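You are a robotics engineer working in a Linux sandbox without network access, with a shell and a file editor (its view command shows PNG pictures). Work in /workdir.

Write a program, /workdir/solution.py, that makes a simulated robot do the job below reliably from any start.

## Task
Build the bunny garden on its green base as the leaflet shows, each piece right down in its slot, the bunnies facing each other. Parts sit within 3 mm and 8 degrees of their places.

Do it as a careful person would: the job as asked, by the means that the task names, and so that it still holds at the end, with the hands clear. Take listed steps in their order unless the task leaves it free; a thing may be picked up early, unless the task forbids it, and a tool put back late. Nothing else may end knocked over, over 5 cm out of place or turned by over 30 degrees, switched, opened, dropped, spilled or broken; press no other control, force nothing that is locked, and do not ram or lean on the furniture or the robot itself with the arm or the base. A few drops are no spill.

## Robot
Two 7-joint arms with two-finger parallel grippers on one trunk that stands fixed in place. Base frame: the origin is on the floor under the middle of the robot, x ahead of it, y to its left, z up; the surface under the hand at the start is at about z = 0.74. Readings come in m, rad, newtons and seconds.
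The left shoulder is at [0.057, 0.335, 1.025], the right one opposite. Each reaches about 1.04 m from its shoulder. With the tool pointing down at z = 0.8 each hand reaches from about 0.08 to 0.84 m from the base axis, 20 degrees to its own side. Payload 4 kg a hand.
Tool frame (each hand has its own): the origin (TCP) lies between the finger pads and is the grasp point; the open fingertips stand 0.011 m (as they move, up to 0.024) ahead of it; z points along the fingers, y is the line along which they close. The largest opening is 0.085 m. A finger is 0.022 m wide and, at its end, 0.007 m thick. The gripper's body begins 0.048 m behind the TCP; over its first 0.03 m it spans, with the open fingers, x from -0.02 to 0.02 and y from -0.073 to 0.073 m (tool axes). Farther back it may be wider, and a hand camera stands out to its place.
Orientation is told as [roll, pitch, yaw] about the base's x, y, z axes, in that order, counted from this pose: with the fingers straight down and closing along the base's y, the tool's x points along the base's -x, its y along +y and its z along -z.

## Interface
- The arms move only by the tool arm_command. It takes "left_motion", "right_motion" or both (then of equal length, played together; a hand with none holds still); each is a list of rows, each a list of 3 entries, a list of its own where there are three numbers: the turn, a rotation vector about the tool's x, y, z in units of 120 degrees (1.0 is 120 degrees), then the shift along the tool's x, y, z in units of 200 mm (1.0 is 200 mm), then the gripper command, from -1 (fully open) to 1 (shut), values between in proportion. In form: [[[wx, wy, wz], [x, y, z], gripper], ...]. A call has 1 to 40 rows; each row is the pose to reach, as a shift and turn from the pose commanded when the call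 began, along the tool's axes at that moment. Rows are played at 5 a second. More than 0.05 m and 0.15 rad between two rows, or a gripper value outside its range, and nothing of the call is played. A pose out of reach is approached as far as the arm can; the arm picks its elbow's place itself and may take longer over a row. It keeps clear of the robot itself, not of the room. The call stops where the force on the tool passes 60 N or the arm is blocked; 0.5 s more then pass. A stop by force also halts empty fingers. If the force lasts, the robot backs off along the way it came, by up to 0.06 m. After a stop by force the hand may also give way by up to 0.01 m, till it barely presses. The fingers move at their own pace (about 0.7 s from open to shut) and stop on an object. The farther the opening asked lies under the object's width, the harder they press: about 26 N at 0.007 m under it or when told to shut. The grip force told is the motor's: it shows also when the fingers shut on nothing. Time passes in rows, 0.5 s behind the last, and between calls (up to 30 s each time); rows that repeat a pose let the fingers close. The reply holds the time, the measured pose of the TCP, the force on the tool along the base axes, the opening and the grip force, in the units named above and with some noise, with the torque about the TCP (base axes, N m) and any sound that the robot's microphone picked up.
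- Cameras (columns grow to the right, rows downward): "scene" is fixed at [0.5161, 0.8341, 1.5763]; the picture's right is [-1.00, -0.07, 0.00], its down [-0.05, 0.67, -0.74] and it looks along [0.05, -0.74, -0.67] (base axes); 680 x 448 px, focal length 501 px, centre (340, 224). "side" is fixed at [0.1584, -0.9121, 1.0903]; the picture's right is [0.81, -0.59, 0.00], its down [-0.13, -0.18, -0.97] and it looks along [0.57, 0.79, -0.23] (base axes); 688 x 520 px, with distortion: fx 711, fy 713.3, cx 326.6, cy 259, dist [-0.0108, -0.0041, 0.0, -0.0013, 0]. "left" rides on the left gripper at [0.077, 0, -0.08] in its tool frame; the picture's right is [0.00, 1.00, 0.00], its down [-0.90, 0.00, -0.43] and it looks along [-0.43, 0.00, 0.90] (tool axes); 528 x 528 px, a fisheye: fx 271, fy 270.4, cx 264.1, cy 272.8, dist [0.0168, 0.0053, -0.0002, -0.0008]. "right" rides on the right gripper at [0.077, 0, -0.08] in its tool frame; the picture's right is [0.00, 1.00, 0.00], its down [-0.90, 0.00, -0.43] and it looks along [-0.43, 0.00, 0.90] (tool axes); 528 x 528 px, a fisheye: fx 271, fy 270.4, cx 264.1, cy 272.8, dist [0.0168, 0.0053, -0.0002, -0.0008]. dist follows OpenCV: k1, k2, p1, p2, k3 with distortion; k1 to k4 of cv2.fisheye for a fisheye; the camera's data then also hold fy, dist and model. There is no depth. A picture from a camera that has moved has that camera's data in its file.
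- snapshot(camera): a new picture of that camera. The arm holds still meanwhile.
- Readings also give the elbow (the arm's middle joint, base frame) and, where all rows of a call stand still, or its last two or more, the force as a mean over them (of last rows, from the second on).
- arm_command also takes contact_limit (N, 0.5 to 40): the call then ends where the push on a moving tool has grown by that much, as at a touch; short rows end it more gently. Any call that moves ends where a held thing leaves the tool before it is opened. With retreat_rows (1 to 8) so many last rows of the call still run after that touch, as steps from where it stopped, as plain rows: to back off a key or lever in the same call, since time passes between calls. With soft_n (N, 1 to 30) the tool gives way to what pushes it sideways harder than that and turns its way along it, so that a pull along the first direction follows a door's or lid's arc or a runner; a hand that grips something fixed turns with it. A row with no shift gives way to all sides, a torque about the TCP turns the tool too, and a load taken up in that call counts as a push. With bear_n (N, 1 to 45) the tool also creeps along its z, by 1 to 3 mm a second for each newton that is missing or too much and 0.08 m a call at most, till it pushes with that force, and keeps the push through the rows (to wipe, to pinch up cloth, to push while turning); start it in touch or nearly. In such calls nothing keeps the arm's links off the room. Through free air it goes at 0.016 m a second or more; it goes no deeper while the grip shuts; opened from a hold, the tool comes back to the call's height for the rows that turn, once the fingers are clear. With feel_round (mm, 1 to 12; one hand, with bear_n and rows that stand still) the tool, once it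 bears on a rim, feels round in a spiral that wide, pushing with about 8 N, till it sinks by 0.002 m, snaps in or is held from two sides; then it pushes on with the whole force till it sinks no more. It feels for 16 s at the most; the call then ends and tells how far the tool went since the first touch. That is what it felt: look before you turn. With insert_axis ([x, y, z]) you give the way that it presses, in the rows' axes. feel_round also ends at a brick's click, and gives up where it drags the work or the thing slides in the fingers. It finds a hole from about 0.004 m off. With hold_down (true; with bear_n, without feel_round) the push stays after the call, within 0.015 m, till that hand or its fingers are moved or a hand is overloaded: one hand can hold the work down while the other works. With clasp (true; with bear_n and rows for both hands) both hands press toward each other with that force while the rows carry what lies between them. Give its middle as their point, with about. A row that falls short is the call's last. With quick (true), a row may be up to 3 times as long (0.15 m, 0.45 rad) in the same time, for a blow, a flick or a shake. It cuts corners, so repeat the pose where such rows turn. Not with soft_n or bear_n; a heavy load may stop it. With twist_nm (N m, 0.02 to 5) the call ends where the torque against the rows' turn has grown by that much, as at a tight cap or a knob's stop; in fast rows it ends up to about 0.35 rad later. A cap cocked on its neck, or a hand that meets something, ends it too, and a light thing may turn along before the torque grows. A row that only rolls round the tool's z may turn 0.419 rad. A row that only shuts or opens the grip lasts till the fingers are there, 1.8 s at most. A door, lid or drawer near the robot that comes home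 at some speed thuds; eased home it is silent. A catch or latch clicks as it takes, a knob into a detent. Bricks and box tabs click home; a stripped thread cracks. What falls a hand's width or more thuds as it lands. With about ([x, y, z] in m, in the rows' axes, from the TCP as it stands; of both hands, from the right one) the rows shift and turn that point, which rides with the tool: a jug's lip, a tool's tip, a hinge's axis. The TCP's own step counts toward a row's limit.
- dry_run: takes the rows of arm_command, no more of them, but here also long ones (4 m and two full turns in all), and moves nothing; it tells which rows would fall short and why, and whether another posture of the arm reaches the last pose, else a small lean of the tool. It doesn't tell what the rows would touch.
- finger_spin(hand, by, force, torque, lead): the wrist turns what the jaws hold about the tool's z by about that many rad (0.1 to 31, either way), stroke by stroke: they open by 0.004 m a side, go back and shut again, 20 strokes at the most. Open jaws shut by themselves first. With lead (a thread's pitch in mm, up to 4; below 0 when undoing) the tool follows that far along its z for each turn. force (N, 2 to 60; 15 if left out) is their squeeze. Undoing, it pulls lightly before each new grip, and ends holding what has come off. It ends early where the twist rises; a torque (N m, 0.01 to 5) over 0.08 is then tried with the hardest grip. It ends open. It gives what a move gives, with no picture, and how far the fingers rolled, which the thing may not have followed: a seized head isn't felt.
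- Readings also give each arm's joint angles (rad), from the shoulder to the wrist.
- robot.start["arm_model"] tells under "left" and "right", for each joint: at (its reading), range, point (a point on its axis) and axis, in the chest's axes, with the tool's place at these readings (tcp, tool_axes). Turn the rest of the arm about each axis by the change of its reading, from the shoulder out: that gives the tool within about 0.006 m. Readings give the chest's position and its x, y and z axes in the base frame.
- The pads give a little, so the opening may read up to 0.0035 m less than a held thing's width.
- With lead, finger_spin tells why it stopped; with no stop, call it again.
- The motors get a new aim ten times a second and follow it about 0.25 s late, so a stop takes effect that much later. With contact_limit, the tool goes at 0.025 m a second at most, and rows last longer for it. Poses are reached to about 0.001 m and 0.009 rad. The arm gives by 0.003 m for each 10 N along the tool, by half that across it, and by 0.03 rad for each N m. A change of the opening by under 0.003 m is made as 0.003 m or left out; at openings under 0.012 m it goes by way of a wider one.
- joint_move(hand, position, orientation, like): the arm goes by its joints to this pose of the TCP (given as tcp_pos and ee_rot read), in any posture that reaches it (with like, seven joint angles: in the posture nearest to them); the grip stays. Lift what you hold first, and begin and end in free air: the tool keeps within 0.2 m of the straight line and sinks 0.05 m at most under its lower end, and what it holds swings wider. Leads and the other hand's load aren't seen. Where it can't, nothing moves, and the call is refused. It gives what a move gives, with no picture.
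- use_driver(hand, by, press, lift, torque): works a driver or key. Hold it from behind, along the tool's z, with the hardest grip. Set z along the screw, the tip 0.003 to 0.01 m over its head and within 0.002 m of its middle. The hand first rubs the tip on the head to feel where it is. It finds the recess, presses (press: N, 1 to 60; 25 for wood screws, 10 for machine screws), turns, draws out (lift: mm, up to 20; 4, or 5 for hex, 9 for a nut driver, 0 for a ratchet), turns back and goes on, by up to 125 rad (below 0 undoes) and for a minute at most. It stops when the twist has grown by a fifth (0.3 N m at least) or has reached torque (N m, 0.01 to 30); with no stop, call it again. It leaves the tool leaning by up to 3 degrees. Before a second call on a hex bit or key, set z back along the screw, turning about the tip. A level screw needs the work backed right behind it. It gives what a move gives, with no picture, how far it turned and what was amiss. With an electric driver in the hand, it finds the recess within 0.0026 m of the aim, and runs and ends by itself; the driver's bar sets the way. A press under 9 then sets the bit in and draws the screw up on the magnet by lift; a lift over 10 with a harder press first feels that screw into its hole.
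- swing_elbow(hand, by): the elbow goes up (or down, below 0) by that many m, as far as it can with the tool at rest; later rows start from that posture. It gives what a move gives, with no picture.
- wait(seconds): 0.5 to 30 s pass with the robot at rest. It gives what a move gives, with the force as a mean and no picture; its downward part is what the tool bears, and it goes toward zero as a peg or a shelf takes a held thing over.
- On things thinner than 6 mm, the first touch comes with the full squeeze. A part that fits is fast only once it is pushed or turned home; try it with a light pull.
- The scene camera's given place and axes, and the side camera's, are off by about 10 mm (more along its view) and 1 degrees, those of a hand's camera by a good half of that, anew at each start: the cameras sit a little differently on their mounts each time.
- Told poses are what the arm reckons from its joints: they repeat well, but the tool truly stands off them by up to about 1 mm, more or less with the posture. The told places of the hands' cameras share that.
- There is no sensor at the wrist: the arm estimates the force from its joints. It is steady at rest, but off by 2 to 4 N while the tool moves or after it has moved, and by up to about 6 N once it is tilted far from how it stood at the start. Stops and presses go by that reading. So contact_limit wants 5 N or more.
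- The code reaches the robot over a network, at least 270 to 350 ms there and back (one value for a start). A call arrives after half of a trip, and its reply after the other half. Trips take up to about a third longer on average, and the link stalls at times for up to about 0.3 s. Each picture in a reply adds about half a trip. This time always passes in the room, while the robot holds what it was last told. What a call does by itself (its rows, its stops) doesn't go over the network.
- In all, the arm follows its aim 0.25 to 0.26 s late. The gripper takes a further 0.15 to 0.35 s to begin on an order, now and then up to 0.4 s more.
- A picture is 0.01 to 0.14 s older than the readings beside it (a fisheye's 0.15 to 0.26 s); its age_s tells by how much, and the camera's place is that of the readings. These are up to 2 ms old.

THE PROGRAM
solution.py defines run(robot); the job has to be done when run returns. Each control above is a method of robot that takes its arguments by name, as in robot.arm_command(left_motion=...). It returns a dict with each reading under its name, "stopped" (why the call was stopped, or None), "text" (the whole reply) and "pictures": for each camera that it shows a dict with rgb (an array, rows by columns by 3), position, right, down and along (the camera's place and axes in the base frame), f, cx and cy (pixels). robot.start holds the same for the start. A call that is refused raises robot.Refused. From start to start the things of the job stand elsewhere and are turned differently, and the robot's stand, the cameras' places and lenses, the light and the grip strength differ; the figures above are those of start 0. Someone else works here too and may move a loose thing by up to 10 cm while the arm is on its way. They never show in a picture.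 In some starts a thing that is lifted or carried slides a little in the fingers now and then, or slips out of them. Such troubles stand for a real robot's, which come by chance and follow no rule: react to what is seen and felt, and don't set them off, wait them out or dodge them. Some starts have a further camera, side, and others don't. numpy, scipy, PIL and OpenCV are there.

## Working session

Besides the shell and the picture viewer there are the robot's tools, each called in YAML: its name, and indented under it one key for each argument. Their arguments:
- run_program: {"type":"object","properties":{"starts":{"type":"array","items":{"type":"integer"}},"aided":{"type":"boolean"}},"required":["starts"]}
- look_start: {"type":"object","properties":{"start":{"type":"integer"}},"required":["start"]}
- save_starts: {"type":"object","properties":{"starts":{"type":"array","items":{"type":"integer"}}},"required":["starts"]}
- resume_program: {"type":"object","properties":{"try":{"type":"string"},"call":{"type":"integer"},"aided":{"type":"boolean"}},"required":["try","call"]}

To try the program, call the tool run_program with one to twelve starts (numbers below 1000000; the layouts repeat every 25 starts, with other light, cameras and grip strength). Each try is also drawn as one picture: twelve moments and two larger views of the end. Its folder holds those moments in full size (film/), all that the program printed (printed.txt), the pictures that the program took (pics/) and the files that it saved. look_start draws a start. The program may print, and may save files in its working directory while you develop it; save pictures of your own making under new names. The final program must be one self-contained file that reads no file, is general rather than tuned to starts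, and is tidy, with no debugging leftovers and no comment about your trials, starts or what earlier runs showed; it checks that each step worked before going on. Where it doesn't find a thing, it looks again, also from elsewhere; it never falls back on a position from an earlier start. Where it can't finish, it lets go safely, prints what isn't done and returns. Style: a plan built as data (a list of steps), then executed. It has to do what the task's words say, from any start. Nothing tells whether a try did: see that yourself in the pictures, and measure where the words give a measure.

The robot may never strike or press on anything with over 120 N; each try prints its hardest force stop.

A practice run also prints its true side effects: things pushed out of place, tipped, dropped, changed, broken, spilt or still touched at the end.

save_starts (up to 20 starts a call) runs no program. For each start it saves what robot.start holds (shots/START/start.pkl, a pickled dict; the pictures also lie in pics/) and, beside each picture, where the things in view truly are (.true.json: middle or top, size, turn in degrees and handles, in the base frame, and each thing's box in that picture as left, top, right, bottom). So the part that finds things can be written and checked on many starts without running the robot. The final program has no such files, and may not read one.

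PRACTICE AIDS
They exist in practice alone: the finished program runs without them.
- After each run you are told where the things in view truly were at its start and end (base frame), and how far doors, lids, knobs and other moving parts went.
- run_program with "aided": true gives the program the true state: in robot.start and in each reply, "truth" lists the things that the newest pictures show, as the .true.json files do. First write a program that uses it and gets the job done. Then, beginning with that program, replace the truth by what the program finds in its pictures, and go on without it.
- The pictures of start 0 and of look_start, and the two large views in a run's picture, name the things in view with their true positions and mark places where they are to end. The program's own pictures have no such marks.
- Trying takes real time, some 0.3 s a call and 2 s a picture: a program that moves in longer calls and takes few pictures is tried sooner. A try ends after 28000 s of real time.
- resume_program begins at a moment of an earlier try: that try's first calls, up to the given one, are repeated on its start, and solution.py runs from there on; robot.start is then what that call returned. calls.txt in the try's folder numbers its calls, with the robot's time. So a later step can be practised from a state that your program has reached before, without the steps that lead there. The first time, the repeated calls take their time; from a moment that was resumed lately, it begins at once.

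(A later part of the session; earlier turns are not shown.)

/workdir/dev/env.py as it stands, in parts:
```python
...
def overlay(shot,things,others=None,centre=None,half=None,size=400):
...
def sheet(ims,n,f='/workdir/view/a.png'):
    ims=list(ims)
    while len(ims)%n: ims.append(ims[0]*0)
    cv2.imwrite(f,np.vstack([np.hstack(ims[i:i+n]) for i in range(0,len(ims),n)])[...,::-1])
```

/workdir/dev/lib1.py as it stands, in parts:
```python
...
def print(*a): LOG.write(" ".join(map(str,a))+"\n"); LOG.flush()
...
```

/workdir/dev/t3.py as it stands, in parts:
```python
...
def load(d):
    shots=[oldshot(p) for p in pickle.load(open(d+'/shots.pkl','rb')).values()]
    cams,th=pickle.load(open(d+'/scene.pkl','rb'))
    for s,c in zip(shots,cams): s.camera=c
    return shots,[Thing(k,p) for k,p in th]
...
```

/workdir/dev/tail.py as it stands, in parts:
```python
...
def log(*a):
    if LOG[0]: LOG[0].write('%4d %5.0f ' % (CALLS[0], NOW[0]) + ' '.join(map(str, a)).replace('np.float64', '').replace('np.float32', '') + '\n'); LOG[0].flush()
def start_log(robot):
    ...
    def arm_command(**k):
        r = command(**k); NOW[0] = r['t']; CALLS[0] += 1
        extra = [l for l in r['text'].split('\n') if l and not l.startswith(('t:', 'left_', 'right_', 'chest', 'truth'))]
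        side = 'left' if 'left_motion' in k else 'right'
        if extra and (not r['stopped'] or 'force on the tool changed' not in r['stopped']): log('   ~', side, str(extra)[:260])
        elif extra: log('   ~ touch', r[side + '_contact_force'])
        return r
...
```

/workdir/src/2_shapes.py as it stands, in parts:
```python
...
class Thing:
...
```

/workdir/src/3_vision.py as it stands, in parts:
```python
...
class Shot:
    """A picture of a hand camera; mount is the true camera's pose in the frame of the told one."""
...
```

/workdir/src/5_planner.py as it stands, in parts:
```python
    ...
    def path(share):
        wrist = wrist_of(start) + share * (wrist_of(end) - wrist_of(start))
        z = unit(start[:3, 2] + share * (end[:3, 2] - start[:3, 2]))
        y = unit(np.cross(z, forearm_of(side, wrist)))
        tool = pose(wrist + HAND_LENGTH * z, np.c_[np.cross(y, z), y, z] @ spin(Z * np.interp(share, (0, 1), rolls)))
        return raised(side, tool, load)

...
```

View /workdir/runs/009_start4/film.png

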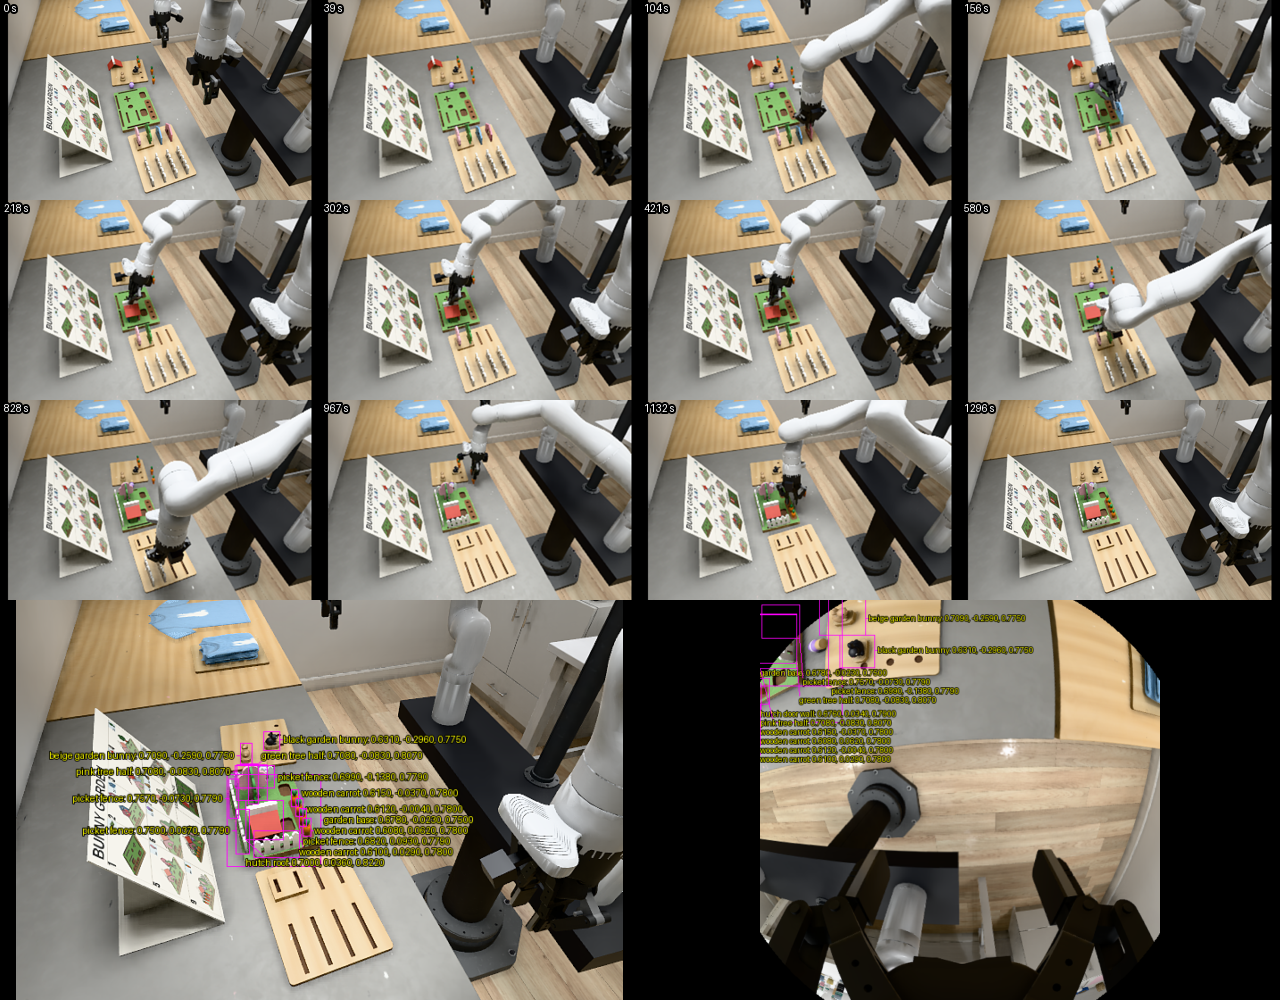

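```bash
cd /workdir && sed -i "s/'chest', 'truth'))\]/'chest', 'truth', 'left joints allow', 'right joints allow'))]/" dev/tail.py && cut -c1-230 runs/009_start4/log.txt | grep -v "joints allow" | awk '$1>=230' | grep -v "refit\|no way\|   load\|scene lacks" | head -190
```

```text
 230   399    holder 0.83 1623 [ 0.2 -0.   0.1] | vs truth [ 0.8 -0.9  0.5] y-0 t0/0
 230   399    held 0.76 451 [-0.4  0.1  1.4] [0.  2.3 0.3] | vs truth [-0.6 -0.2  1.5] y0 t2/4
 230   399    off [1.3 1.1 2.1] 2.5
 232   400    holder 0.83 1651 [ 0.2 -0.2 -0.3] | vs truth [ 0.8 -1.1  0.1] y0 t0/0
 232   400    held 0.75 450 [-0.4  0.2  1.5] [0.2 2.3 0. ] | vs truth [-1.1 -0.8  1.9] y0 t0/1
 232   400    off [-0.2  0.4 -0.9] 0.4
 234   404    ~ touch [5.3, -2.3, -0.1]
 234   404    short 8.1 rise 0.0
 236   405    holder 0.83 1660 [ 0.4  0.1 -0.1] | vs truth [ 0.9 -0.8  0.3] y0 t0/0
 236   405    held 0.75 450 [-0.4  0.3  1.5] [0.1 2.3 0. ] | vs truth [-1.1 -0.   2. ] y0 t0/1
 236   405    off [-0.2  1.5  0.3] 0.4
 238   409    ~ touch [2.9, 0.5, -1.3]
 238   409    short 5.7 rise 0.0
 240   410    holder 0.81 1647 [ 0.2  0.  -0.1] | vs truth [ 0.8 -0.8  0.3] y-0 t0/0
 240   410    held 0.74 450 [-0.1  0.2  1.5] [0.2 2.1 0.1] | vs truth [-1.1 -0.8  2.1] y0 t0/1
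 240   410    off [ 0.  -1.3  0.1] 0.3
 242   414    ~ touch [3.4, -2.1, 1.2]
 242   414    short 8.1 rise 0.0
 244   415    holder 0.82 1645 [ 0.1  0.4 -0.2] | vs truth [ 0.7 -0.5  0.2] y-0 t0/0
 244   415    held 0.65 449 [ 0.3 -0.   0.6] [0.2 1.6 0.6] | vs truth [-1.   0.1  3. ] y-0 t1/2
 244   415    off [-1.3  1.8 -0.8] 0.6
 246   417    holder 0.81 1647 [ 0.1  0.2 -0.2] | vs truth [ 0.6 -0.7  0.2] y-0 t0/0
 246   417    held 0.73 450 [-0.3  0.2  1.5] [0.2 2.3 0.1] | vs truth [-1.4 -0.7  1.7] y0 t1/2
 246   417    off [ 0.9 -0.4  1.4] 0.8
 248   421    short 3.3 rise 0.0
 250   422    holder 0.81 1655 [ 0.3  0.2 -0.1] | vs truth [ 0.9 -0.7  0.4] y-0 t0/0
 250   422    held 0.73 450 [-0.1  0.3  1.5] [ 0.1  1.8 -0. ] | vs truth [-1.   0.1  1.9] y0 t1/1
 250   422    off [ 1.6 -0.4  3.4] 0.7
 252   424    holder 0.82 1640 [ 0.2  0.2 -0.4] | vs truth [ 0.8 -0.7  0.1] y-0 t0/0
 252   424    held 0.72 452 [-0.   0.1  1.1] [0.1 2.  0.3] | vs truth [-0.6 -0.6  2.5] y-1 t0/2
 252   424    off [ 0.3 -0.4 -1.5] 0.6
 254   428    ~ touch [1.8, 0.2, 0.1]
 254   428    short 8.6 rise 0.0
 256   429    holder 0.82 1635 [ 0.4  0.  -0.2] | vs truth [ 1.  -0.8  0.2] y0 t0/0
 256   429    held 0.74 451 [-0.4  0.3  1.4] [ 0.2  2.4 -0. ] | vs truth [-0.9 -0.5  2.4] y1 t0/2
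 256   429    off [0.1 0.9 0.8] 0.6
 258   433    ~ touch [3.4, -1.3, -1.1]
 258   433    short 8.2 rise 0.0
 260   434    holder 0.83 1653 [ 0.3 -0.1 -0.3] | vs truth [ 0.9 -1.   0.1] y-0 t0/0
 260   434    held 0.67 450 [-0.3  0.2  1.4] [0.1 2.1 0.1] | vs truth [-0.4 -1.   1.8] y0 t0/1
 260   434    off [ 0.4 -4.   0.3] 0.3
 262   436    holder 0.82 1635 [ 0.1 -0.   0. ] | vs truth [ 0.7 -0.9  0.4] y0 t0/0
 262   436    held 0.74 450 [-0.2  0.2  1.5] [0.1 2.3 0.1] | vs truth [-0.6  0.1  2.3] y0 t0/1
 262   436    off [-0.6  0.   0. ] 0.2
 264   439    ~ touch [3.4, -3.2, 0.0]
 264   439    short 8.4 rise 0.0
 265   441 MISHAP roof the roof does not go into its slot
 272   453 DROP roof 0.0 at [0.699 0.036 0.83 ] tilt 0 open 21 back
 274   458    doubt [('door', (0.0), 38), ('window', (0.0), 100)]
 276   462    holder 0.84 1636 [ 0.3  0.2 -0.1] | vs truth [ 0.9 -0.7  0.3] y0 t0/0
 276   462    held 0.75 450 [-0.5  0.2  1.5] [0.1 2.2 0.1] | vs truth [-0.7  0.1  1.9] y0 t2/4
 276   462    off [1.  0.9 2.5] 2.0
 278   464    holder 0.8 1621 [ 0.3  0.3 -0. ] | vs truth [ 0.9 -0.6  0.4] y0 t0/0
 278   464    held 0.75 450 [-0.5  0.2  1.5] [0.2 2.3 0. ] | vs truth [-1.5  0.3  1.7] y0 t1/2
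 278   464    off [-0.1 -0.1 -0.3] 0.7
 280   468    ~ touch [3.1, -3.5, -0.5]
 280   468    short 8.0 rise 0.0
 282   469    holder 0.8 1648 [ 0.3  0.1 -0.1] | vs truth [ 0.9 -0.8  0.3] y0 t0/0
 282   469    held 0.74 451 [-0.2  0.3  1.4] [ 0.2  2.2 -0. ] | vs truth [-0.9  0.1  1.7] y0 t1/1
 282   469    off [-0.4  0.3 -0.4] 0.5
 284   473    ~ touch [2.7, -3.0, -0.4]
 284   473    short 7.9 rise 0.0
 286   474    holder 0.84 1661 [0.5 0.1 0.1] | vs truth [ 1.1 -0.8  0.5] y0 t0/0
 286   474    held 0.73 451 [-0.4  0.3  1.3] [ 0.2  2.4 -0. ] | vs truth [-0.6  0.2  2.3] y0 t0/2
 286   474    off [ 0.8 -2.4  0.2] 0.3
 288   476    holder 0.82 1633 [0.4 0.  0. ] | vs truth [ 0.9 -0.8  0.4] y-0 t0/0
 288   476    held 0.74 450 [-0.4  0.3  1.5] [ 0.1  2.1 -0. ] | vs truth [-1.2 -0.4  2.3] y0 t0/2
 288   476    off [-0.6 -0.1 -0.8] 0.4
 290   480    ~ touch [0.9, -1.6, 1.3]
 290   480    short 7.7 rise 0.0
 292   481    holder 0.82 1654 [ 0.2 -0.2 -0.2] | vs truth [ 0.7 -1.1  0.3] y0 t0/0
 292   481    held 0.74 450 [-0.4  0.3  1.6] [0.1 2.4 0. ] | vs truth [-0.5 -0.9  1.3] y-0 t0/2
 292   481    off [-0.4  1.3 -0.1] 0.4
 294   485    ~ touch [2.0, -1.1, 2.3]
 294   485    short 3.1 rise 0.0
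 296   486    holder 0.8 1655 [ 0.5  0.1 -0.1] | vs truth [ 1.  -0.7  0.3] y0 t0/0
 296   486    held 0.74 450 [-0.4  0.2  1.6] [0.1 2.5 0.1] | vs truth [-1.1 -0.6  1.6] y0 t0/1
 296   486    off [ 2.2  0.6 -0.3] 0.2
 298   488    holder 0.81 1623 [ 0.3  0.  -0.1] | vs truth [ 0.9 -0.8  0.4] y0 t0/0
 298   488    held 0.73 450 [-0.3  0.3  1.5] [0.1 2.3 0. ] | vs truth [-1.  -0.4  2.1] y0 t0/1
 298   488    off [-0.2  0.2  0.2] 0.0
 300   492    ~ touch [2.8, -1.7, -0.8]
 300   492    short 7.7 rise 0.0
 302   493    holder 0.84 1645 [ 0.2  0.1 -0.2] | vs truth [ 0.7 -0.8  0.2] y0 t0/0
 302   493    held 0.74 450 [-0.3  0.3  1.5] [ 0.1  2.2 -0. ] | vs truth [-0.7 -0.2  1.7] y0 t0/1
 302   493    off [-0.6  1.3 -0.6] 0.4
 304   497    ~ touch [4.0, 0.0, 1.4]
 304   497    short 5.7 rise 0.0
 306   498    holder 0.81 1651 [ 0.2  0.  -0.2] | vs truth [ 0.8 -0.9  0.2] y0 t0/0
 306   498    held 0.73 451 [-0.2  0.2  1.4] [0.1 2.4 0.1] | vs truth [-0.5 -0.5  1.4] y0 t0/2
 306   498    off [ 0.7 -2.5 -0.2] 0.3
 308   500    holder 0.83 1649 [ 0.1  0.2 -0.2] | vs truth [ 0.6 -0.7  0.2] y0 t0/0
 308   500    held 0.74 450 [-0.2  0.2  1.5] [0.1 2.3 0.1] | vs truth [-0.9 -0.5  2.1] y0 t0/2
 308   500    off [-0.1 -0.4  0.1] 0.2
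 310   503    ~ touch [3.0, -0.8, 0.7]
 310   503    short 8.2 rise 0.0
 311   505 MISHAP roof the roof does not go into its slot
 318   516 DROP roof 0.0 at [0.699 0.036 0.83 ] tilt 0 open 21 back
 320   521    doubt [('door', (0.0), 38), ('window', (0.0), 99)]
 322   526    holder 0.82 1626 [ 0.   0.1 -0. ] | vs truth [ 0.6 -0.8  0.4] y-0 t0/0
 322   526    held 0.5 459 [0.5 0.9 1.1] [-0.9  1.  -0.9] | vs truth [-1.2 -1.7  8.6] y0 t1/4
 322   526    off [ 0.5 -0.   0.8] 1.3
 324   529    ~ touch [2.6, -1.9, 1.0]
 324   529    short 12.6 rise 0.0
 326   530    slid? True 0.75 [ 0.4  0.2 -0.7] [-0.1 -5.2  0.1]
 326   530 DROP roof 0.0 at [0.699 0.036 0.83 ] tilt 0 open 21 back
 329   534    doubt [('door', (0.0), 80)]
 331   539    holder 0.8 1719 [0.6 0.2 0. ] | vs truth [ 1.1 -0.7  0.4] y0 t0/0
 331   539    held 0.75 430 [ 0.2  0.  -0. ] [ 0.1 -0.4  0. ] | vs truth [-0.7  0.   1.7] y-0 t1/1
 331   539    off [-0.6 -0.1 -0.3] 0.5
 333   543    ~ touch [3.4, -1.9, 0.7]
 333   543    short 7.8 rise 0.0
 335   544    holder 0.82 1718 [ 0.4  0.2 -0.3] | vs truth [ 1.  -0.6  0.1] y-0 t0/0
 335   544    held 0.74 430 [-0.1  0.  -0. ] [ 0.1  0.  -0. ] | vs truth [-1.6 -0.7  1.2] y0 t0/1
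 335   544    off [ 0.7  1.3 -0.1] 0.2
 337   548    ~ touch [2.0, -1.6, 2.2]
 337   548    short 8.2 rise 0.0
 339   549    holder 0.81 1721 [ 0.2  0.1 -0.1] | vs truth [ 0.7 -0.8  0.3] y0 t0/0
 339   549    held 0.72 431 [ 0.4  0.  -0.2] [ 0.  -0.1  0. ] | vs truth [-0.9 -0.7  1.7] y-0 t0/1
 339   549    off [-0.5 -2.4  0.6] 0.3
 341   550    holder 0.79 1699 [ 0.1  0.3 -0.3] | vs truth [ 0.7 -0.6  0.1] y0 t0/0
 341   550    held 0.76 430 [0.3 0.  0. ] [-0.1 -0.1  0. ] | vs truth [-1.3  0.1  1.1] y-0 t0/0
 341   550    off [ 0.4 -0.1 -1. ] 0.3
 343   554    ~ touch [3.4, -2.1, 0.4]
 343   554    short 8.4 rise 0.0
 345   556    holder 0.78 1771 [ 0.2  0.3 -0.1] | vs truth [ 0.8 -0.6  0.3] y0 t0/0
 345   556    held 0.73 431 [ 0.4  0.  -0.2] [-0.   0.1  0. ] | vs truth [-1.1 -0.4  1.7] y0 t0/1
 345   556    off [-0.8  1.   0.6] 0.5
 347   559    short 2.2 rise 0.0
 351   564    doubt []
 351   564    placed 0.82 522 [0.7 0.5 1.1] 1.3 | vs truth [-1.3 -1.3 -0.7] y-0 t0/0
 352   569 PICK green tree left cost 0.2 w6 tip [ 5.  0. 86.] lean 30 | pick 0.0 at [0.654 0.178 0.743] tilt 1 open 19 back q [0.9 1.6] r 0.581 | drop 0.0 q [1.1 1.2] r 0.694
 354   573    doubt [('door', (0.0), 6), ('window', (0.0), 9)]
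 356   576    seen 0.75 414 [-0.1 -0.3  0.1] [ 0.  -0.  -0.2] | vs truth [ 0.3 -0.5  0.4] y0 t0/0
 361   586 DROP green tree 0.0 at [ 0.708 -0.084  0.75 ] tilt 0 open 15 back
 363   588    doubt [('roof', (0.0), 12)]
 363   588    slid? False 0.51 [-18.6   0.4  -4.5] [ -0.3 -13.6  -0.1]
 365   594    holder 0.82 979 [ 0.3  0.5 -0. ] | vs truth [ 0.9 -0.4  0.4] y-0 t0/0
 365   594    held 0.61 84 [-2.2  0.4 -1.2] [-0.3 -1.3 -0.1] | vs truth [-0.4  0.4  1.4] y-0 t1/1
 365   594    off [-0.6  0.1 -0. ] 1.2
 367   598    ~ touch [1.3, -0.4, 2.5]
 367   598    short 10.6 rise 0.0
 369   599    holder 0.81 957 [ 0.   0.6 -0.1] | vs truth [ 0.6 -0.3  0.3] y-0 t0/0
 369   599    held 0.6 84 [-2.1  0.5 -1.2] [-0.4 -1.3 -0.1] | vs truth [-0.5  0.4  0.8] y-0 t0/1
 369   599    off [-0.4 -0.7 -0.4] 0.1
 371   603    ~ touch [1.5, 0.4, 1.4]
 371   603    short 8.4 rise 0.0
 373   604    holder 0.83 954 [ 0.2  0.5 -0.2] | vs truth [ 0.8 -0.4  0.2] y-0 t0/0
 373   604    held 0.6 84 [-2.6  0.5 -1.4] [-0.4 -1.6 -0.1] | vs truth [0.4 0.6 0.8] y-0 t1/0
 373   604    off [-0.3  1.9 -0.5] 0.4
 375   608    ~ touch [0.1, 1.7, -1.0]
 375   608    short 10.7 rise 0.0
 377   609    holder 0.81 963 [ 0.5  0.5 -0.3] | vs truth [ 1.1 -0.3  0.2] y-0 t0/0
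 377   609    held 0.61 86 [-2.8  0.5 -1.5] [-0.4 -1.9 -0.1] | vs truth [-0.2  0.4  1.4] y-0 t1/1
 377   609    off [ 1.1  0.1 -0.1] 0.4
 379   613    ~ touch [1.3, 1.8, 0.3]
 379   613    short 11.6 rise 0.0
 381   614    holder 0.82 950 [ 0.3  0.5 -0.4] | vs truth [ 0.9 -0.4  0. ] y-0 t0/0
 381   614    held 0.61 86 [-1.8  0.5 -1.1] [-0.4 -1.  -0.1] | vs truth [0.1 0.5 1.1] y-0 t1/1
 381   614    off [-2.4 -1.1  0.2] 1.0
 383   616    holder 0.83 963 [ 0.2  0.5 -0.2] | vs truth [ 0.8 -0.4  0.3] y-0 t0/0
 383   616    held 0.64 84 [-2.8  0.6 -1.4] [-0.4 -1.9 -0.1] | vs truth [-0.4  0.5  1. ] y-0 t1/1
 383   616    off [ 0.2  0.9 -0.7] 1.3
 385   620    short 1.1 rise 0.0
 389   624    doubt [('egg', (0.34), 108)]
 389   624    placed 0.62 98 [ 0.4 -0.   0.1] 0.2 | vs truth [-1.   0.  -0.4] y-0 t0/0
 389   624 PICK pink tree left cost 0.6 w6 tip [-22.   0.  65.] lean 15 | pick 0.0 at [0.697 0.183 0.743] tilt 0 open 18 back q [1.1 1.3] r 0.634 | drop 0.2 q [ 1.2 -0.9] r 0.695
 391   628    doubt [('door', (0.02), 5)]
 393   631    seen 0.65 470 [ 0.1 -0.3  0.1] [ 0.  -0.  -0.2] | vs truth [ 0.2 -0.8  0.9] y0 t0/0
 398   641 DROP pink tree 0.2 at [ 0.708 -0.084  0.75 ] tilt 0 open 15 back
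 400   645    doubt []
 402   648    holder 0.77 1303 [ 0.1 -0.5 -0.4] | vs truth [ 0.7 -1.3  0.1] y-0 t0/0
 402   648    held 0.52 325 [-0.6  0.2 -0.3] [ 0.2 -0.2  0. ] | vs truth [-1.  -0.8  1.6] y-0 t0/0
 402   648    off [ 0.4 -0.6 -1.1] 0.1
 404   658    ~ touch [0.2, 0.1, -1.0]
 404   658    short 8.5 rise 0.0
 406   664    holder 0.77 1291 [ 0.1 -0.4 -0.5] | vs truth [ 0.7 -1.3 -0.1] y-0 t0/0
 406   664    held 0.53 325 [-0.7  0.2 -0.3] [ 0.2 -0.2  0.1] | vs truth [-0.6 -1.4  1. ] y0 t0/0
 406   664    off [ 1.  -0.2  0.3] 0.5
 408   671    ~ touch [-0.3, 0.7, 2.2]
 408   671    short 59.2 rise 0.0
 410   675    holder 0.79 1283 [ 0.1 -0.2 -0.5] | vs truth [ 0.7 -1.  -0.1] y-0 t0/0
 410   675    held 0.52 319 [-0.9  0.2 -0.3] [ 0.2 -0.3  0.1] | vs truth [-0.8 -0.8  0.9] y-0 t1/1
 410   675    off [-1.8 -0.3  0.2] 0.5
 412   685    short 1.3 rise 0.0
 416   690    doubt [('pink tree', (0.06), 44)]
 416   690    placed 0.12 103 [-0. -0. -0.] 0.7 | vs truth [ 0.  -1.  -0.2] y90 t0/0
 416   690 MISHAP pink tree the pink tree may not stand as it should
 424   741 PICK fence left cost 6.1 w6 tip [42.  0. 36.] lean 30 | pick 0.0 at [0.552 0.302 0.742] tilt 0 open 18 back q [1.3 0.6] r 0.568 | drop 4.9 q [ 1.2 -1.7] r 0.695
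 426   745    doubt []
```

```bash
cd /workdir && cut -c1-230 runs/009_start3/log.txt | grep -v "joints allow" | grep -v "refit\|   load\|holder\|held" | head -120; sed -n 1,12p runs/009_start3/calls.txt | cut -c1-200
```

```text
  15    32 mount right [-1.4  7.4 -3. ] [ 7.9 13.9  3.8]
  30    62 mount left [ 4.9 -1.9  0.3] [ 3.5  4.  -1.9]
  30    62 scene lacks {} seated ................
  30    62 PICK door left cost 0.2 w6 tip [ 0.  0. 44.] lean 0 | pick 0.2 at [0.582 0.204 0.742] tilt 0 open 18 back q [0.9 0.9] r 0.546 | drop 0.0 q [1.3 0.9] r 0.680
  32    92    doubt []
  34    96    seen 0.61 305 [-0.5  0.2  0. ] [-0.  -0.  -0.8] | vs truth [-0.1 -0.4 -0. ] y-1 t0/0
  39   105 DROP door wall 0.0 at [0.673 0.059 0.75 ] tilt 0 open 15 back
  41   107    doubt []
  43   113    off [-0.  -0.7 -0.2] 0.5
  45   117    short 0.6 rise 0.0
  49   123    doubt []
  49   123    placed 0.81 199 [-0.1  0.2  0.2] 0.9 | vs truth [ 0.5 -0.2  0.2] y0 t0/0
  50   132 PICK window right cost 1.5 w6 tip [22.  0. 22.] lean 45 | pick 0.4 at [0.626 0.207 0.742] tilt 0 open 18 back q [0.7 1.5] r 0.644 | drop 0.1 q [1.1 1.5] r 0.698
  52   136    doubt []
  54   142    seen 0.74 389 [-1.7  0.3  0.8] [-0.   0.   1.3] | vs truth [-1.3  0.   0.5] y1 t1/0
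  59   152 DROP window wall 0.1 at [0.719 0.063 0.75 ] tilt 0 open 15 back
  61   154    doubt []
  63   160    off [-0.4 -0.7  0.5] 1.0
  65   164    short 1.6 rise 0.0
  69   170    doubt []
  69   170    placed 0.61 209 [0.1 0.  0.4] 0.8 | vs truth [ 0.3 -0.  -0. ] y-1 t0/0
  69   170 PICK roof right cost 0.4 w12 tip [ 0. -5.  7.] lean 30 | pick 0.1 at [ 0.777 -0.335  0.781] tilt 6 open 24 back q [ 1.2 -1.3] r 0.696 | drop 0.1 q [0.8 1.1] r 0.616
  71   175    doubt [('beige bunny', (0.3), 173)]
  73   180    seen 0.8 822 [-0.4 -1.4 -0. ] [ 0.3 -0.1  0.3] | vs truth [-0.2 -1.6  0.6] y0 t6/6
  78   189 DROP roof 0.1 at [0.697 0.061 0.83 ] tilt 0 open 21 back
  80   193    doubt [('door', (0.0), 28), ('window', (0.0), 95)]
  82   198    off [-0.9  0.5 -0.2] 0.6
  84   202    ~ touch [1.5, -0.4, 1.0]
  84   202    short 8.2 rise 0.0
  86   203    off [0.7 1.  0.4] 0.2
  88   207    ~ touch [0.8, -1.5, 0.8]
  88   207    short 7.9 rise 0.0
  90   208    off [-0.1 -1.2  0. ] 0.4
  92   212    ~ touch [0.4, -0.7, 1.0]
  92   212    short 8.4 rise 0.0
  94   213    off [-1.1  1.5  0. ] 0.5
  96   217    ~ touch [0.9, -1.2, 0.7]
  96   217    short 4.0 rise 0.0
  98   218    off [1.8 1.4 2.2] 0.6
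 100   220    off [ 0.4 -1.2 -1.2] 0.8
 102   224    ~ touch [1.5, -0.7, 1.3]
 102   224    short 8.3 rise 0.0
 104   225    off [-1.1  2.6  2.2] 1.0
 106   227    off [ 0.5 -0.6 -1.3] 0.5
 108   231    ~ touch [0.6, -2.3, 1.2]
 108   231    short 8.5 rise 0.0
 110   232    off [ 1.7 -3.3  1.1] 0.5
 112   234    off [-0.7  0.1  1.2] 0.6
 114   238    short 4.1 rise 0.0
 115   239 MISHAP roof the roof does not go into its slot
 122   251 scene lacks {} seated XX..............
 122   251 DROP roof 0.1 at [0.697 0.061 0.83 ] tilt 0 open 21 back
 124   257    doubt [('door', (0.0), 38), ('window', (0.0), 95)]
 126   261    off [-0.9  1.3 -1. ] 0.7
 128   265    ~ touch [1.1, -0.4, 1.5]
 128   265    short 8.3 rise 0.0
 130   267    off [0.6 0.7 0.3] 0.5
 132   270    ~ touch [0.5, 0.4, 0.0]
 132   270    short 8.4 rise 0.0
 134   272    off [ 0.1 -1.4  0.3] 0.5
 136   276    ~ touch [0.9, -0.8, 1.2]
 136   276    short 8.1 rise 0.0
 138   277    off [-0.5  1.7  1.8] 0.8
 140   279    off [-0.1 -0.5 -1.4] 0.4
 142   283    short 3.7 rise 0.0
 144   284    off [2.4 0.1 4.9] 0.4
 146   286    off [-0.1  0.4  1.2] 0.4
 148   290    ~ touch [0.7, -1.1, 1.1]
 148   290    short 8.3 rise 0.0
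 150   291    off [-0.   0.9  0.9] 0.4
 152   295    ~ touch [0.6, -1.5, 2.2]
 152   295    short 7.9 rise 0.0
 154   296    off [ 0.1 -3.  -0.3] 0.5
 156   298    off [-0.6  0.   1.8] 0.5
 158   302    ~ touch [1.2, -0.7, 0.7]
 158   302    short 6.8 rise 0.0
 159   303 MISHAP roof the roof does not go into its slot
 166   315 scene lacks {} seated XX..............
 166   315 DROP roof 0.1 at [0.697 0.061 0.83 ] tilt 0 open 21 back
 168   321    doubt [('door', (0.0), 40), ('window', (0.0), 95)]
 170   325    off [ 0.1  1.  -0.2] 0.5
 172   329    ~ touch [1.8, 0.2, 1.9]
 172   329    short 8.0 rise 0.0
 174   330    off [0.3 0.9 0.4] 0.4
 176   334    ~ touch [0.7, -1.2, 1.8]
 176   334    short 8.0 rise 0.0
 178   335    off [ 0.  -2.2 -0.6] 0.5
 180   337    off [-0.4  0.1  0.6] 0.4
 182   341    ~ touch [0.8, -1.3, 0.5]
 182   341    short 8.2 rise 0.0
 184   342    off [-0.3  1.3  0.4] 0.2
 186   346    ~ touch [0.8, 0.0, -0.1]
 186   346    short 7.1 rise 0.0
 188   347    off [0.9 1.5 2. ] 0.6
 190   349    off [-0.6 -0.  -0.2] 0.7
 192   353    ~ touch [0.6, -0.6, 1.0]
 192   353    short 8.1 rise 0.0
 194   354    off [-0.7  2.  -0.2] 0.4
 196   356    off [-0.   0.4  0.8] 0.3
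 198   360    ~ touch [1.3, -2.0, 1.1]
 198   360    short 8.2 rise 0.0
 200   361    off [ 1.  -3.   0.3] 0.3
 202   363    off [-0.3 -0.2  0.7] 0.3
 204   367    ~ touch [0.1, -0.5, 0.1]
 204   367    short 8.3 rise 0.0
 205   368 MISHAP roof the roof does not go into its slot
 212   380 scene lacks {} seated XX..............
 212   380 DROP roof 0.1 at [0.697 0.061 0.83 ] tilt 0 open 21 back
 214   386    doubt [('door', (0.0), 33), ('window', (0.0), 95)]
 216   390    off [ 0.6  1.  -0.1] 0.5
 218   394    ~ touch [0.7, -0.8, 0.9]
 218   394    short 8.0 rise 0.0
 220   395    off [-0.3  1.5  0.3] 0.7
 222   399    ~ touch [0.9, -1.7, 0.8]
 222   399    short 8.0 rise 0.0
 224   400    off [ 0.5 -0.9  0.1] 0.3
 226   404    ~ touch [1.1, -1.7, 0.6]
 226   404    short 8.3 rise 0.0
 228   406    off [-0.4  0.8  2.3] 1.0
 230   407    off [-0.1 -0.1 -1.2] 0.5
1 5.5 s arm_command
2 11.3 s arm_command
3 11.7 s snapshot
4 14.0 s arm_command
5 14.4 s snapshot
6 17.7 s arm_command
7 18.1 s snapshot
8 20.7 s arm_command
9 21.1 s snapshot
10 24.7 s arm_command
11 25.2 s snapshot
12 28.8 s arm_command
```

```bash
cd /workdir && cat > dev/lg.sh <<'EOF'
#!/bin/bash
# lg.sh run from to [extra grep -v pattern]
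cut -c1-${W:-210} /workdir/runs/$1/log.txt | grep -v "joints allow" | awk -v a=$2 -v b=$3 '$1>=a && $1<=b' | grep -v "${4:-zzzz}"
EOF
chmod +x dev/lg.sh; dev/lg.sh 009_start4 416 720 "refit\|   load\|doubt \[\]\|holder" | head -110
```

```text
 416   690    doubt [('pink tree', (0.06), 44)]
 416   690    placed 0.12 103 [-0. -0. -0.] 0.7 | vs truth [ 0.  -1.  -0.2] y90 t0/0
 416   690 MISHAP pink tree the pink tree may not stand as it should
 423   707 scene lacks {} seated XXXXX...........
 423   707 MISHAP egg no way was found to take the egg
 423   707 MISHAP egg no way was found to take the egg
 423   707 MISHAP egg no way was found to take the egg
 423   707 MISHAP egg no way was found to take the egg
 423   707 MISHAP egg no way was found to take the egg
 423   707 MISHAP egg no way was found to take the egg
 423   707 MISHAP egg no way was found to take the egg
 423   707 MISHAP black bunny no way was found to take the black bunny
 423   707 MISHAP black bunny no way was found to take the black bunny
 423   707 MISHAP black bunny no way was found to take the black bunny
 423   707 MISHAP black bunny no way was found to take the black bunny
 423   707 MISHAP black bunny no way was found to take the black bunny
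 423   707 MISHAP black bunny no way was found to take the black bunny
 423   707 MISHAP black bunny no way was found to take the black bunny
 423   707 MISHAP beige bunny no way was found to take the beige bunny
 423   707 MISHAP beige bunny no way was found to take the beige bunny
 423   707 MISHAP beige bunny no way was found to take the beige bunny
 423   707 MISHAP beige bunny no way was found to take the beige bunny
 423   707 MISHAP beige bunny no way was found to take the beige bunny
 423   707 MISHAP beige bunny no way was found to take the beige bunny
 423   707 MISHAP beige bunny no way was found to take the beige bunny
 424   741 PICK fence left cost 6.1 w6 tip [42.  0. 36.] lean 30 | pick 0.0 at [0.552 0.302 0.742] tilt 0 open 18 back q [1.3 0.6] r 0.568 | drop 4.9 q [ 1.2 -1.7] r 0.695
 428   750    seen 0.71 302 [-0.5  0.9  0.1] [ 0.  -0.  -0.3] | vs truth [ 0.3  1.  -0.2] y-1 t1/0
 433   760 DROP back left fence 4.9 at [0.75  0.036 0.75 ] tilt 2 open 12 back
 435   766    doubt [('door', (0.03), 19), ('window', (0.35), 16)]
 437   772    held 0.82 138 [-0.6  0.9 -0.2] [-0.6 -0.3 -0.2] | vs truth [ 0.7 -1.9  0.5] y1 t2/2
 437   772    off [ 1.  -0.5 -1. ] 0.9
 439   776    short 0.6 rise 0.0
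 443   781    doubt [('door', (0.01), 32)]
 443   781    placed 0.63 257 [ 0.2 -0.   0.1] 0.3 | vs truth [-0.3 -0.8  0.2] y-0 t0/0
 443   781 PICK fence left cost 1.6 w6 tip [-16.   0.  40.] lean 38 | pick 0.0 at [0.595 0.307 0.742] tilt 0 open 18 back q [ 0.9 -1.1] r 0.548 | drop 0.5 q [ 1.1 -1.8] r 0.708
 447   790    seen 0.72 352 [-0.5 -0.2  0.2] [-0.   0.  -0.1] | vs truth [ 0.  -0.1  0.1] y-1 t1/0
 452   800 DROP back right fence 0.5 at [ 0.757 -0.074  0.75 ] tilt 0 open 15 back
 454   803    slid? True 0.64 [ 4.   0.4 -3.2] [-0.1  4.4  0.2]
 454   803 DROP back right fence 0.5 at [ 0.757 -0.074  0.75 ] tilt 0 open 15 back
 459   812    held 0.65 174 [ 0.1  0.1 -0.1] [-0.   0.1 -0. ] | vs truth [-0.1 -2.3 -0.6] y0 t0/1
 459   812    off [ 0.5 -0.1  0.3] 1.0
 461   816    short 0.5 rise 0.0
 465   821    doubt [('roof', (0.33), 686)]
 465   821    placed 0.76 242 [ 0.2  0.1 -0. ] 0.7 | vs truth [ 0.3 -0.5  0.1] y-0 t0/0
 465   821 PICK fence left cost 1.0 w6 tip [-37.   0.  29.] lean 8 | pick 0.0 at [0.64  0.312 0.742] tilt 0 open 19 back q [0.9 1.4] r 0.576 | drop 0.5 q [ 0.9 -0.8] r 0.601
 469   833    seen 0.7 325 [-0.6  0.1  0.1] [-0.   0.   0.1] | vs truth [-0.2 -0.   0.4] y-1 t0/0
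 474   842 DROP left fence 0.5 at [0.681 0.093 0.75 ] tilt 0 open 15 back
 478   852    slid? False 0.48 [-4.2 -0.7  6.7] [ 0.9 -6.1  0.8]
 478   852    held 0.47 463 [-0.  -0.3 -0.3] [0.8 0.3 0.4] | vs truth [-0.4 -0.9  0.9] y-0 t1/1
 478   852    off [ 0.6 -0.8  0.2] 0.9
 480   856    ~ touch [0.6, 1.4, 2.8]
 480   856    short 5.7 rise 0.0
 482   857    slid? True 0.66 [13.4 -1.   0.7] [ 1.3 14.1  0.9]
 482   857 DROP left fence 1.2 at [0.681 0.093 0.75 ] tilt 0 open 12 back
 485   862    slid? False 0.5 [ -0.5   1.  -22.3] [-0.7  2.7 -0.3]
 487   868    held 0.6 519 [-0.2 -0.1 -0. ] [-0.  -0.2  0.1] | vs truth [ 2.   0.4 -3.8] y-1 t0/8
 487   868    off [-0.6 -0.7 -0. ] 0.2
 489   871    ~ touch [-0.2, 1.7, 0.4]
 489   871    short 10.9 rise 0.0
 491   873    held 0.55 523 [ 0.4 -0.1 -0.7] [ 0.   0.6 -0. ] | vs truth [ 1.7  0.4 -3.5] y-1 t1/7
 491   873    off [ 0.8 -0.3 -1.1] 0.8
 493   876    ~ touch [0.9, 0.1, 2.7]
 493   876    short 2.5 rise 0.0
 497   882    placed 0.78 253 [-0.  -0.4  0.2] 0.2 | vs truth [ 1.6 -0.4 -4.6] y-0 t0/6
 497   882 PICK fence left cost 0.4 w6 tip [-18.   0.  32.] lean 23 | pick 0.0 at [0.683 0.317 0.742] tilt 0 open 18 back q [1.  1.7] r 0.623 | drop 0.1 q [ 1.1 -1.1] r 0.691
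 501   891    seen 0.74 300 [-0.3  0.7  0.1] [ 0.  -0.   0.2] | vs truth [0.6 0.4 0.3] y-0 t0/0
 506   901 DROP right fence 0.1 at [ 0.698 -0.139  0.75 ] tilt 0 open 15 back
 508   906    doubt [('door', (0.0), 7), ('window', (0.2), 7)]
 510   912    held 0.68 383 [0.  0.1 0.5] [0.3 0.3 0.3] | vs truth [-0.9 -0.4  0.3] y-0 t0/0
 510   912    off [-0.1  0.2 -0.3] 0.7
 512   916    ~ touch [-0.8, -1.1, 1.7]
 512   916    short 9.0 rise 0.0
 514   917    held 0.65 384 [0.5 0.1 0.3] [0.3 0.8 0.4] | vs truth [-0.6 -1.1  0.4] y-0 t0/0
 514   917    off [ 1.4 -0.1 -0.2] 0.6
 516   921    ~ touch [1.4, -0.9, 2.1]
 516   921    short 9.8 rise 0.0
 518   922    held 0.67 384 [0.5 0.1 0.3] [0.3 0.8 0.3] | vs truth [-1.1 -0.9  0.5] y0 t0/0
 518   922    off [-2.5  0.3 -0.1] 0.2
 520   924    held 0.66 385 [0.5 0.2 0.2] [0.2 0.6 0.2] | vs truth [-1.3 -1.3  0.6] y0 t0/1
 520   924    off [ 0.4 -1.5  0.8] 0.4
 522   928    ~ touch [0.2, 0.4, 2.1]
 522   928    short 7.2 rise 0.0
 524   929    held 0.65 384 [0.5 0.1 0.3] [0.3 0.8 0.4] | vs truth [-1.3 -1.1  0.1] y0 t0/0
 524   929    off [-0.1  1.8  0. ] 0.4
 526   933    ~ touch [0.9, -1.0, 1.4]
 526   933    short 6.9 rise 0.0
 528   935    held 0.67 377 [0.7 0.3 0.4] [0.2 1.  0.2] | vs truth [-0.4 -0.8  0.5] y0 t1/1
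 528   935    off [-1.3 -2.6 -0.5] 0.7
 530   936    held 0.66 384 [0.6 0.1 0.3] [0.4 0.8 0.3] | vs truth [-0.3 -1.2  0.1] y0 t1/0
 530   936    off [-0.2  0.  -0.2] 0.6
 532   940    ~ touch [1.2, -2.1, 1.3]
 532   940    short 10.6 rise 0.0
 534   941    held 0.66 384 [0.6 0.  0.3] [0.3 0.8 0.4] | vs truth [-1.2 -0.6  0.1] y-1 t0/0
 534   941    off [1.3 0.3 0.1] 0.4
 536   945    ~ touch [0.9, -1.5, 1.9]
 536   945    short 9.6 rise 0.0
 538   946    held 0.67 377 [0.8 0.1 0.3] [0.3 1.1 0.4] | vs truth [-0.9 -1.2  0.7] y-1 t0/0
 538   946    off [-2.4  0.6 -0.8] 0.2
 540   948    held 0.68 378 [0.7 0.1 0.2] [0.3 1.  0.3] | vs truth [-1. -1.  1.] y-1 t0/0
 540   948    off [-0.7 -0.   0. ] 0.2
 542   952    short 0.4 rise 0.0
 546   958    doubt [('door', (0.0), 10), ('window', (0.16), 10)]
 546   958    placed 0.68 225 [ 0.1 -0.2  0.6] 0.4 | vs truth [-1.3 -0.8  0.4] y-0 t0/0
 546   958 PICK carrot left cost 0.0 w18 tip [ 1.  0. 18.] lean 8 | pick 0.0 at [ 0.55  -0.191  0.74 ] tilt 0 open 30 back q [ 1.2 -0.9] r 0.687 | drop 0.0 q [ 0.9 -1.2] r 0.587
 548   960    doubt [('egg', (0.34), 140)]
 550   965    seen 0.63 271 [-1.2 -0.2  0.1] [-0.  -0.  -0.1] | vs truth [-0.8 -0.9  0.3] y0 t2/0
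 555   975 DROP carrot 1 0.0 at [0.607 0.061 0.751] tilt 0 open 27 back
 557   977    doubt [('fence', (0.23), 173)]
 557   977    slid? False 0.52 [ 4.3  0.3 -0.2] [0.4 4.8 0.6]
 559   984    slid? False 0.38 [ -1.3   0.  -11.4] [  0.8 -14.4   0.7]
```

```bash
cd /workdir && cat > dev/m.py <<'EOF'
exec(open('/workdir/dev/env.py').read())
from PIL import Image
def metas(run):
    out={}
    with open(f'/workdir/runs/{run}/meta.pkl','rb') as f:
        while True:
            try: m=pickle.load(f)
            except Exception: break
            m['run']=run; out[m['call']]=m
    return out
def shot_of(m):
    p=dict(m['lens']); f=glob.glob(f"/workdir/runs/{m['run']}/pics/{m['call']:03d}_{m['side']}.*g")[0]
    p['rgb']=np.array(Image.open(f).convert('RGB')); s=Shot(p,m['tool'],m['gap'],m['mount']); s.side=m['side']; return s
def things_of(m): return [Thing(k,p) for k,p in m['things']]
def held_of(m): return m['load'] and Thing(m['load'][0],m['tool']@m['load'][1])
EOF
cat > /tmp/a.py <<'EOF'
exec(open('/workdir/dev/m.py').read())
M=metas('009_start4'); m=M[90]
print(m['truth'][:2]); print(m['lens'].keys(), m['lens']['age_s']); print(m['tool'], m['mount'])
ims=[]
for c in (43,90,365,510,402,416):
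    m=M[c]; s=shot_of(m); th=things_of(m); h=held_of(m); th+= [h] if h else []
    ims.append(overlay(s,[t for t in th if t.kind!='leaflet'],th,None,None,528))
sheet(ims,3)
EOF
python3 /tmp/a.py; ls runs/009_start4/pics | wc -l; du -sh runs/009_start4; df -h /workdir | tail -1
```

```text
[{'name': 'garden base', 'centre': [0.678, -0.023, 0.75], 'size': [0.25, 0.17, 0.02], 'yaw': -86.0, 'tilt': 0, 'foot_top_z': [0.74, 0.76]}, {'name': 'picket fence', 'centre': [0.551, 0.302, 0.771], 'size': [0.098, 0.006, 0.058], 'yaw': -84.0, 'tilt': 0, 'foot_top_z': [0.742, 0.8]}]
dict_keys(['position', 'right', 'down', 'along', 'f', 'cx', 'cy', 'fy', 'dist', 'model', 'age_s']) 0.188
[[ 0.921  0.075  0.382  0.695]
 [ 0.07  -0.997  0.026  0.035]
 [ 0.383  0.002 -0.924  0.872]
 [ 0.     0.     0.     1.   ]] [[ 1.    -0.001  0.    -0.001]
 [ 0.001  1.    -0.007  0.001]
 [-0.     0.007  1.     0.003]
 [ 0.     0.     0.     1.   ]]
438
88M	runs/009_start4
/dev/vda        252G  2.0G   80G   3% /Traceback (most recent call last):
  File "/tmp/a.py", line 6, in <module>
    m=M[c]; s=shot_of(m); th=things_of(m); h=held_of(m); th+= [h] if h else []
              ~~~~~~~^^^
  File "<string>", line 12, in shot_of
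IndexError: list index out of range
```

View /workdir/view/a.png

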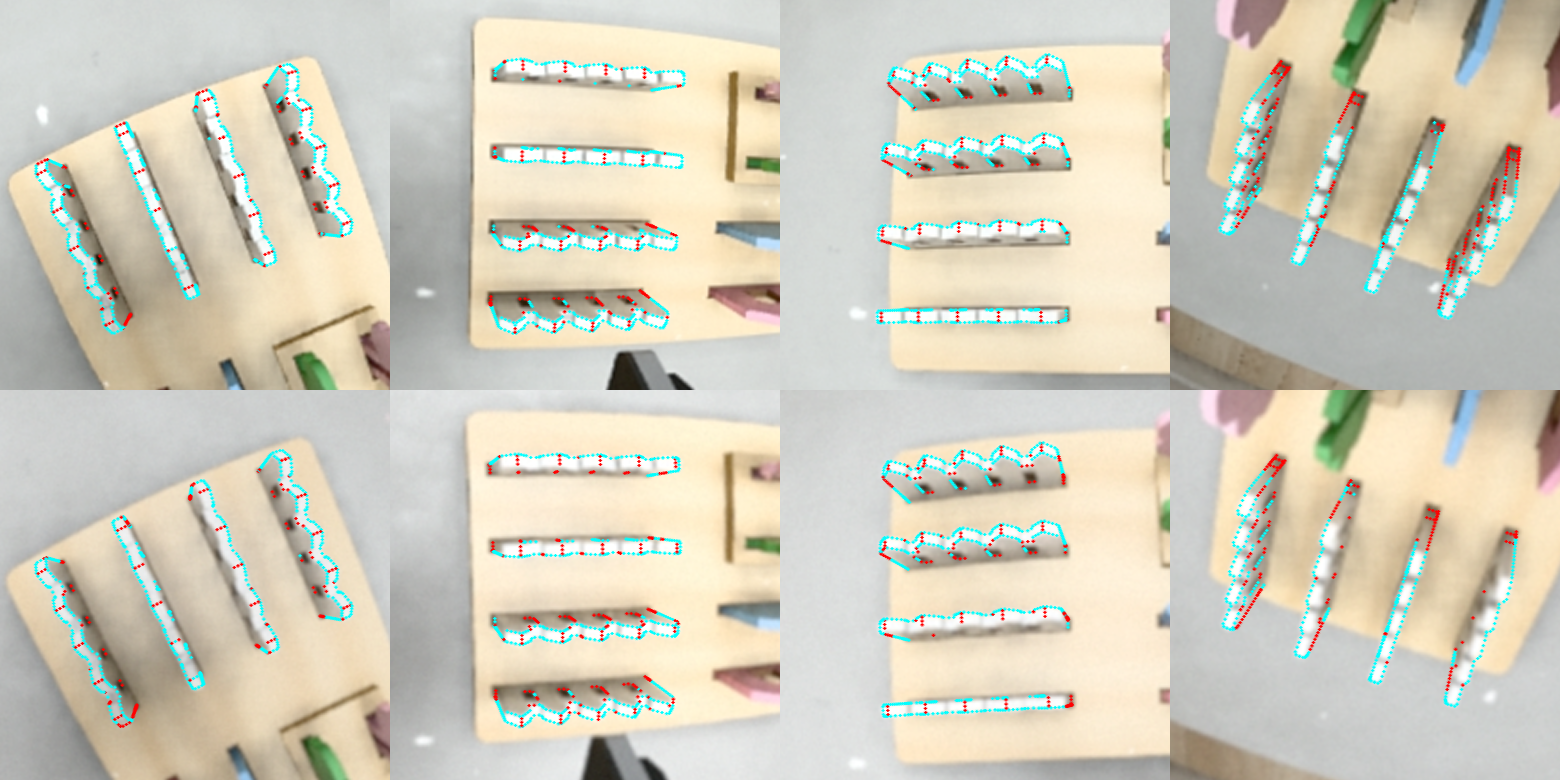

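```bash
cd /workdir && ls runs/009_start4/pics | grep png | head -12 | tr '\n' ' '; ls runs/009_start4/pics | tail -4; python3 - <<'EOF'
exec(open('/workdir/dev/m.py').read())
M=metas('009_start4'); print(len(M), list(M)[:12])
EOF
```

```text
000_left.png 000_right.png 000_scene.png 000_side.png 005_right.png 007_right.png 010_right.png 012_right.png 015_right.png 017_right.png 020_right.png 024_left.png 766_right.json
766_right.png
768_right.json
768_right.png
215 [3, 5, 7, 9, 11, 13, 15, 18, 20, 22, 24, 26]
```

```bash
cd /workdir && python3 - <<'EOF'
s=open('dev/m.py').read()
s=s.replace("    return out\ndef shot_of","    fs=sorted((f for f in glob.glob(f'/workdir/runs/{run}/pics/*.png') if not os.path.basename(f).startswith('000')),key=lambda f:int(os.path.basename(f).split('_')[0]))\n    for m,f in zip(out.values(),fs[len(fs)-len(out):] if len(fs)>len(out) else fs): m['file']=f\n    return out\ndef shot_of")
s=s.replace("""f=glob.glob(f"/workdir/runs/{m['run']}/pics/{m['call']:03d}_{m['side']}.*g")[0]""","f=m['file']")
open('dev/m.py','w').write(s)
EOF
python3 /tmp/a.py >/dev/null
```

```text
(no output)
```

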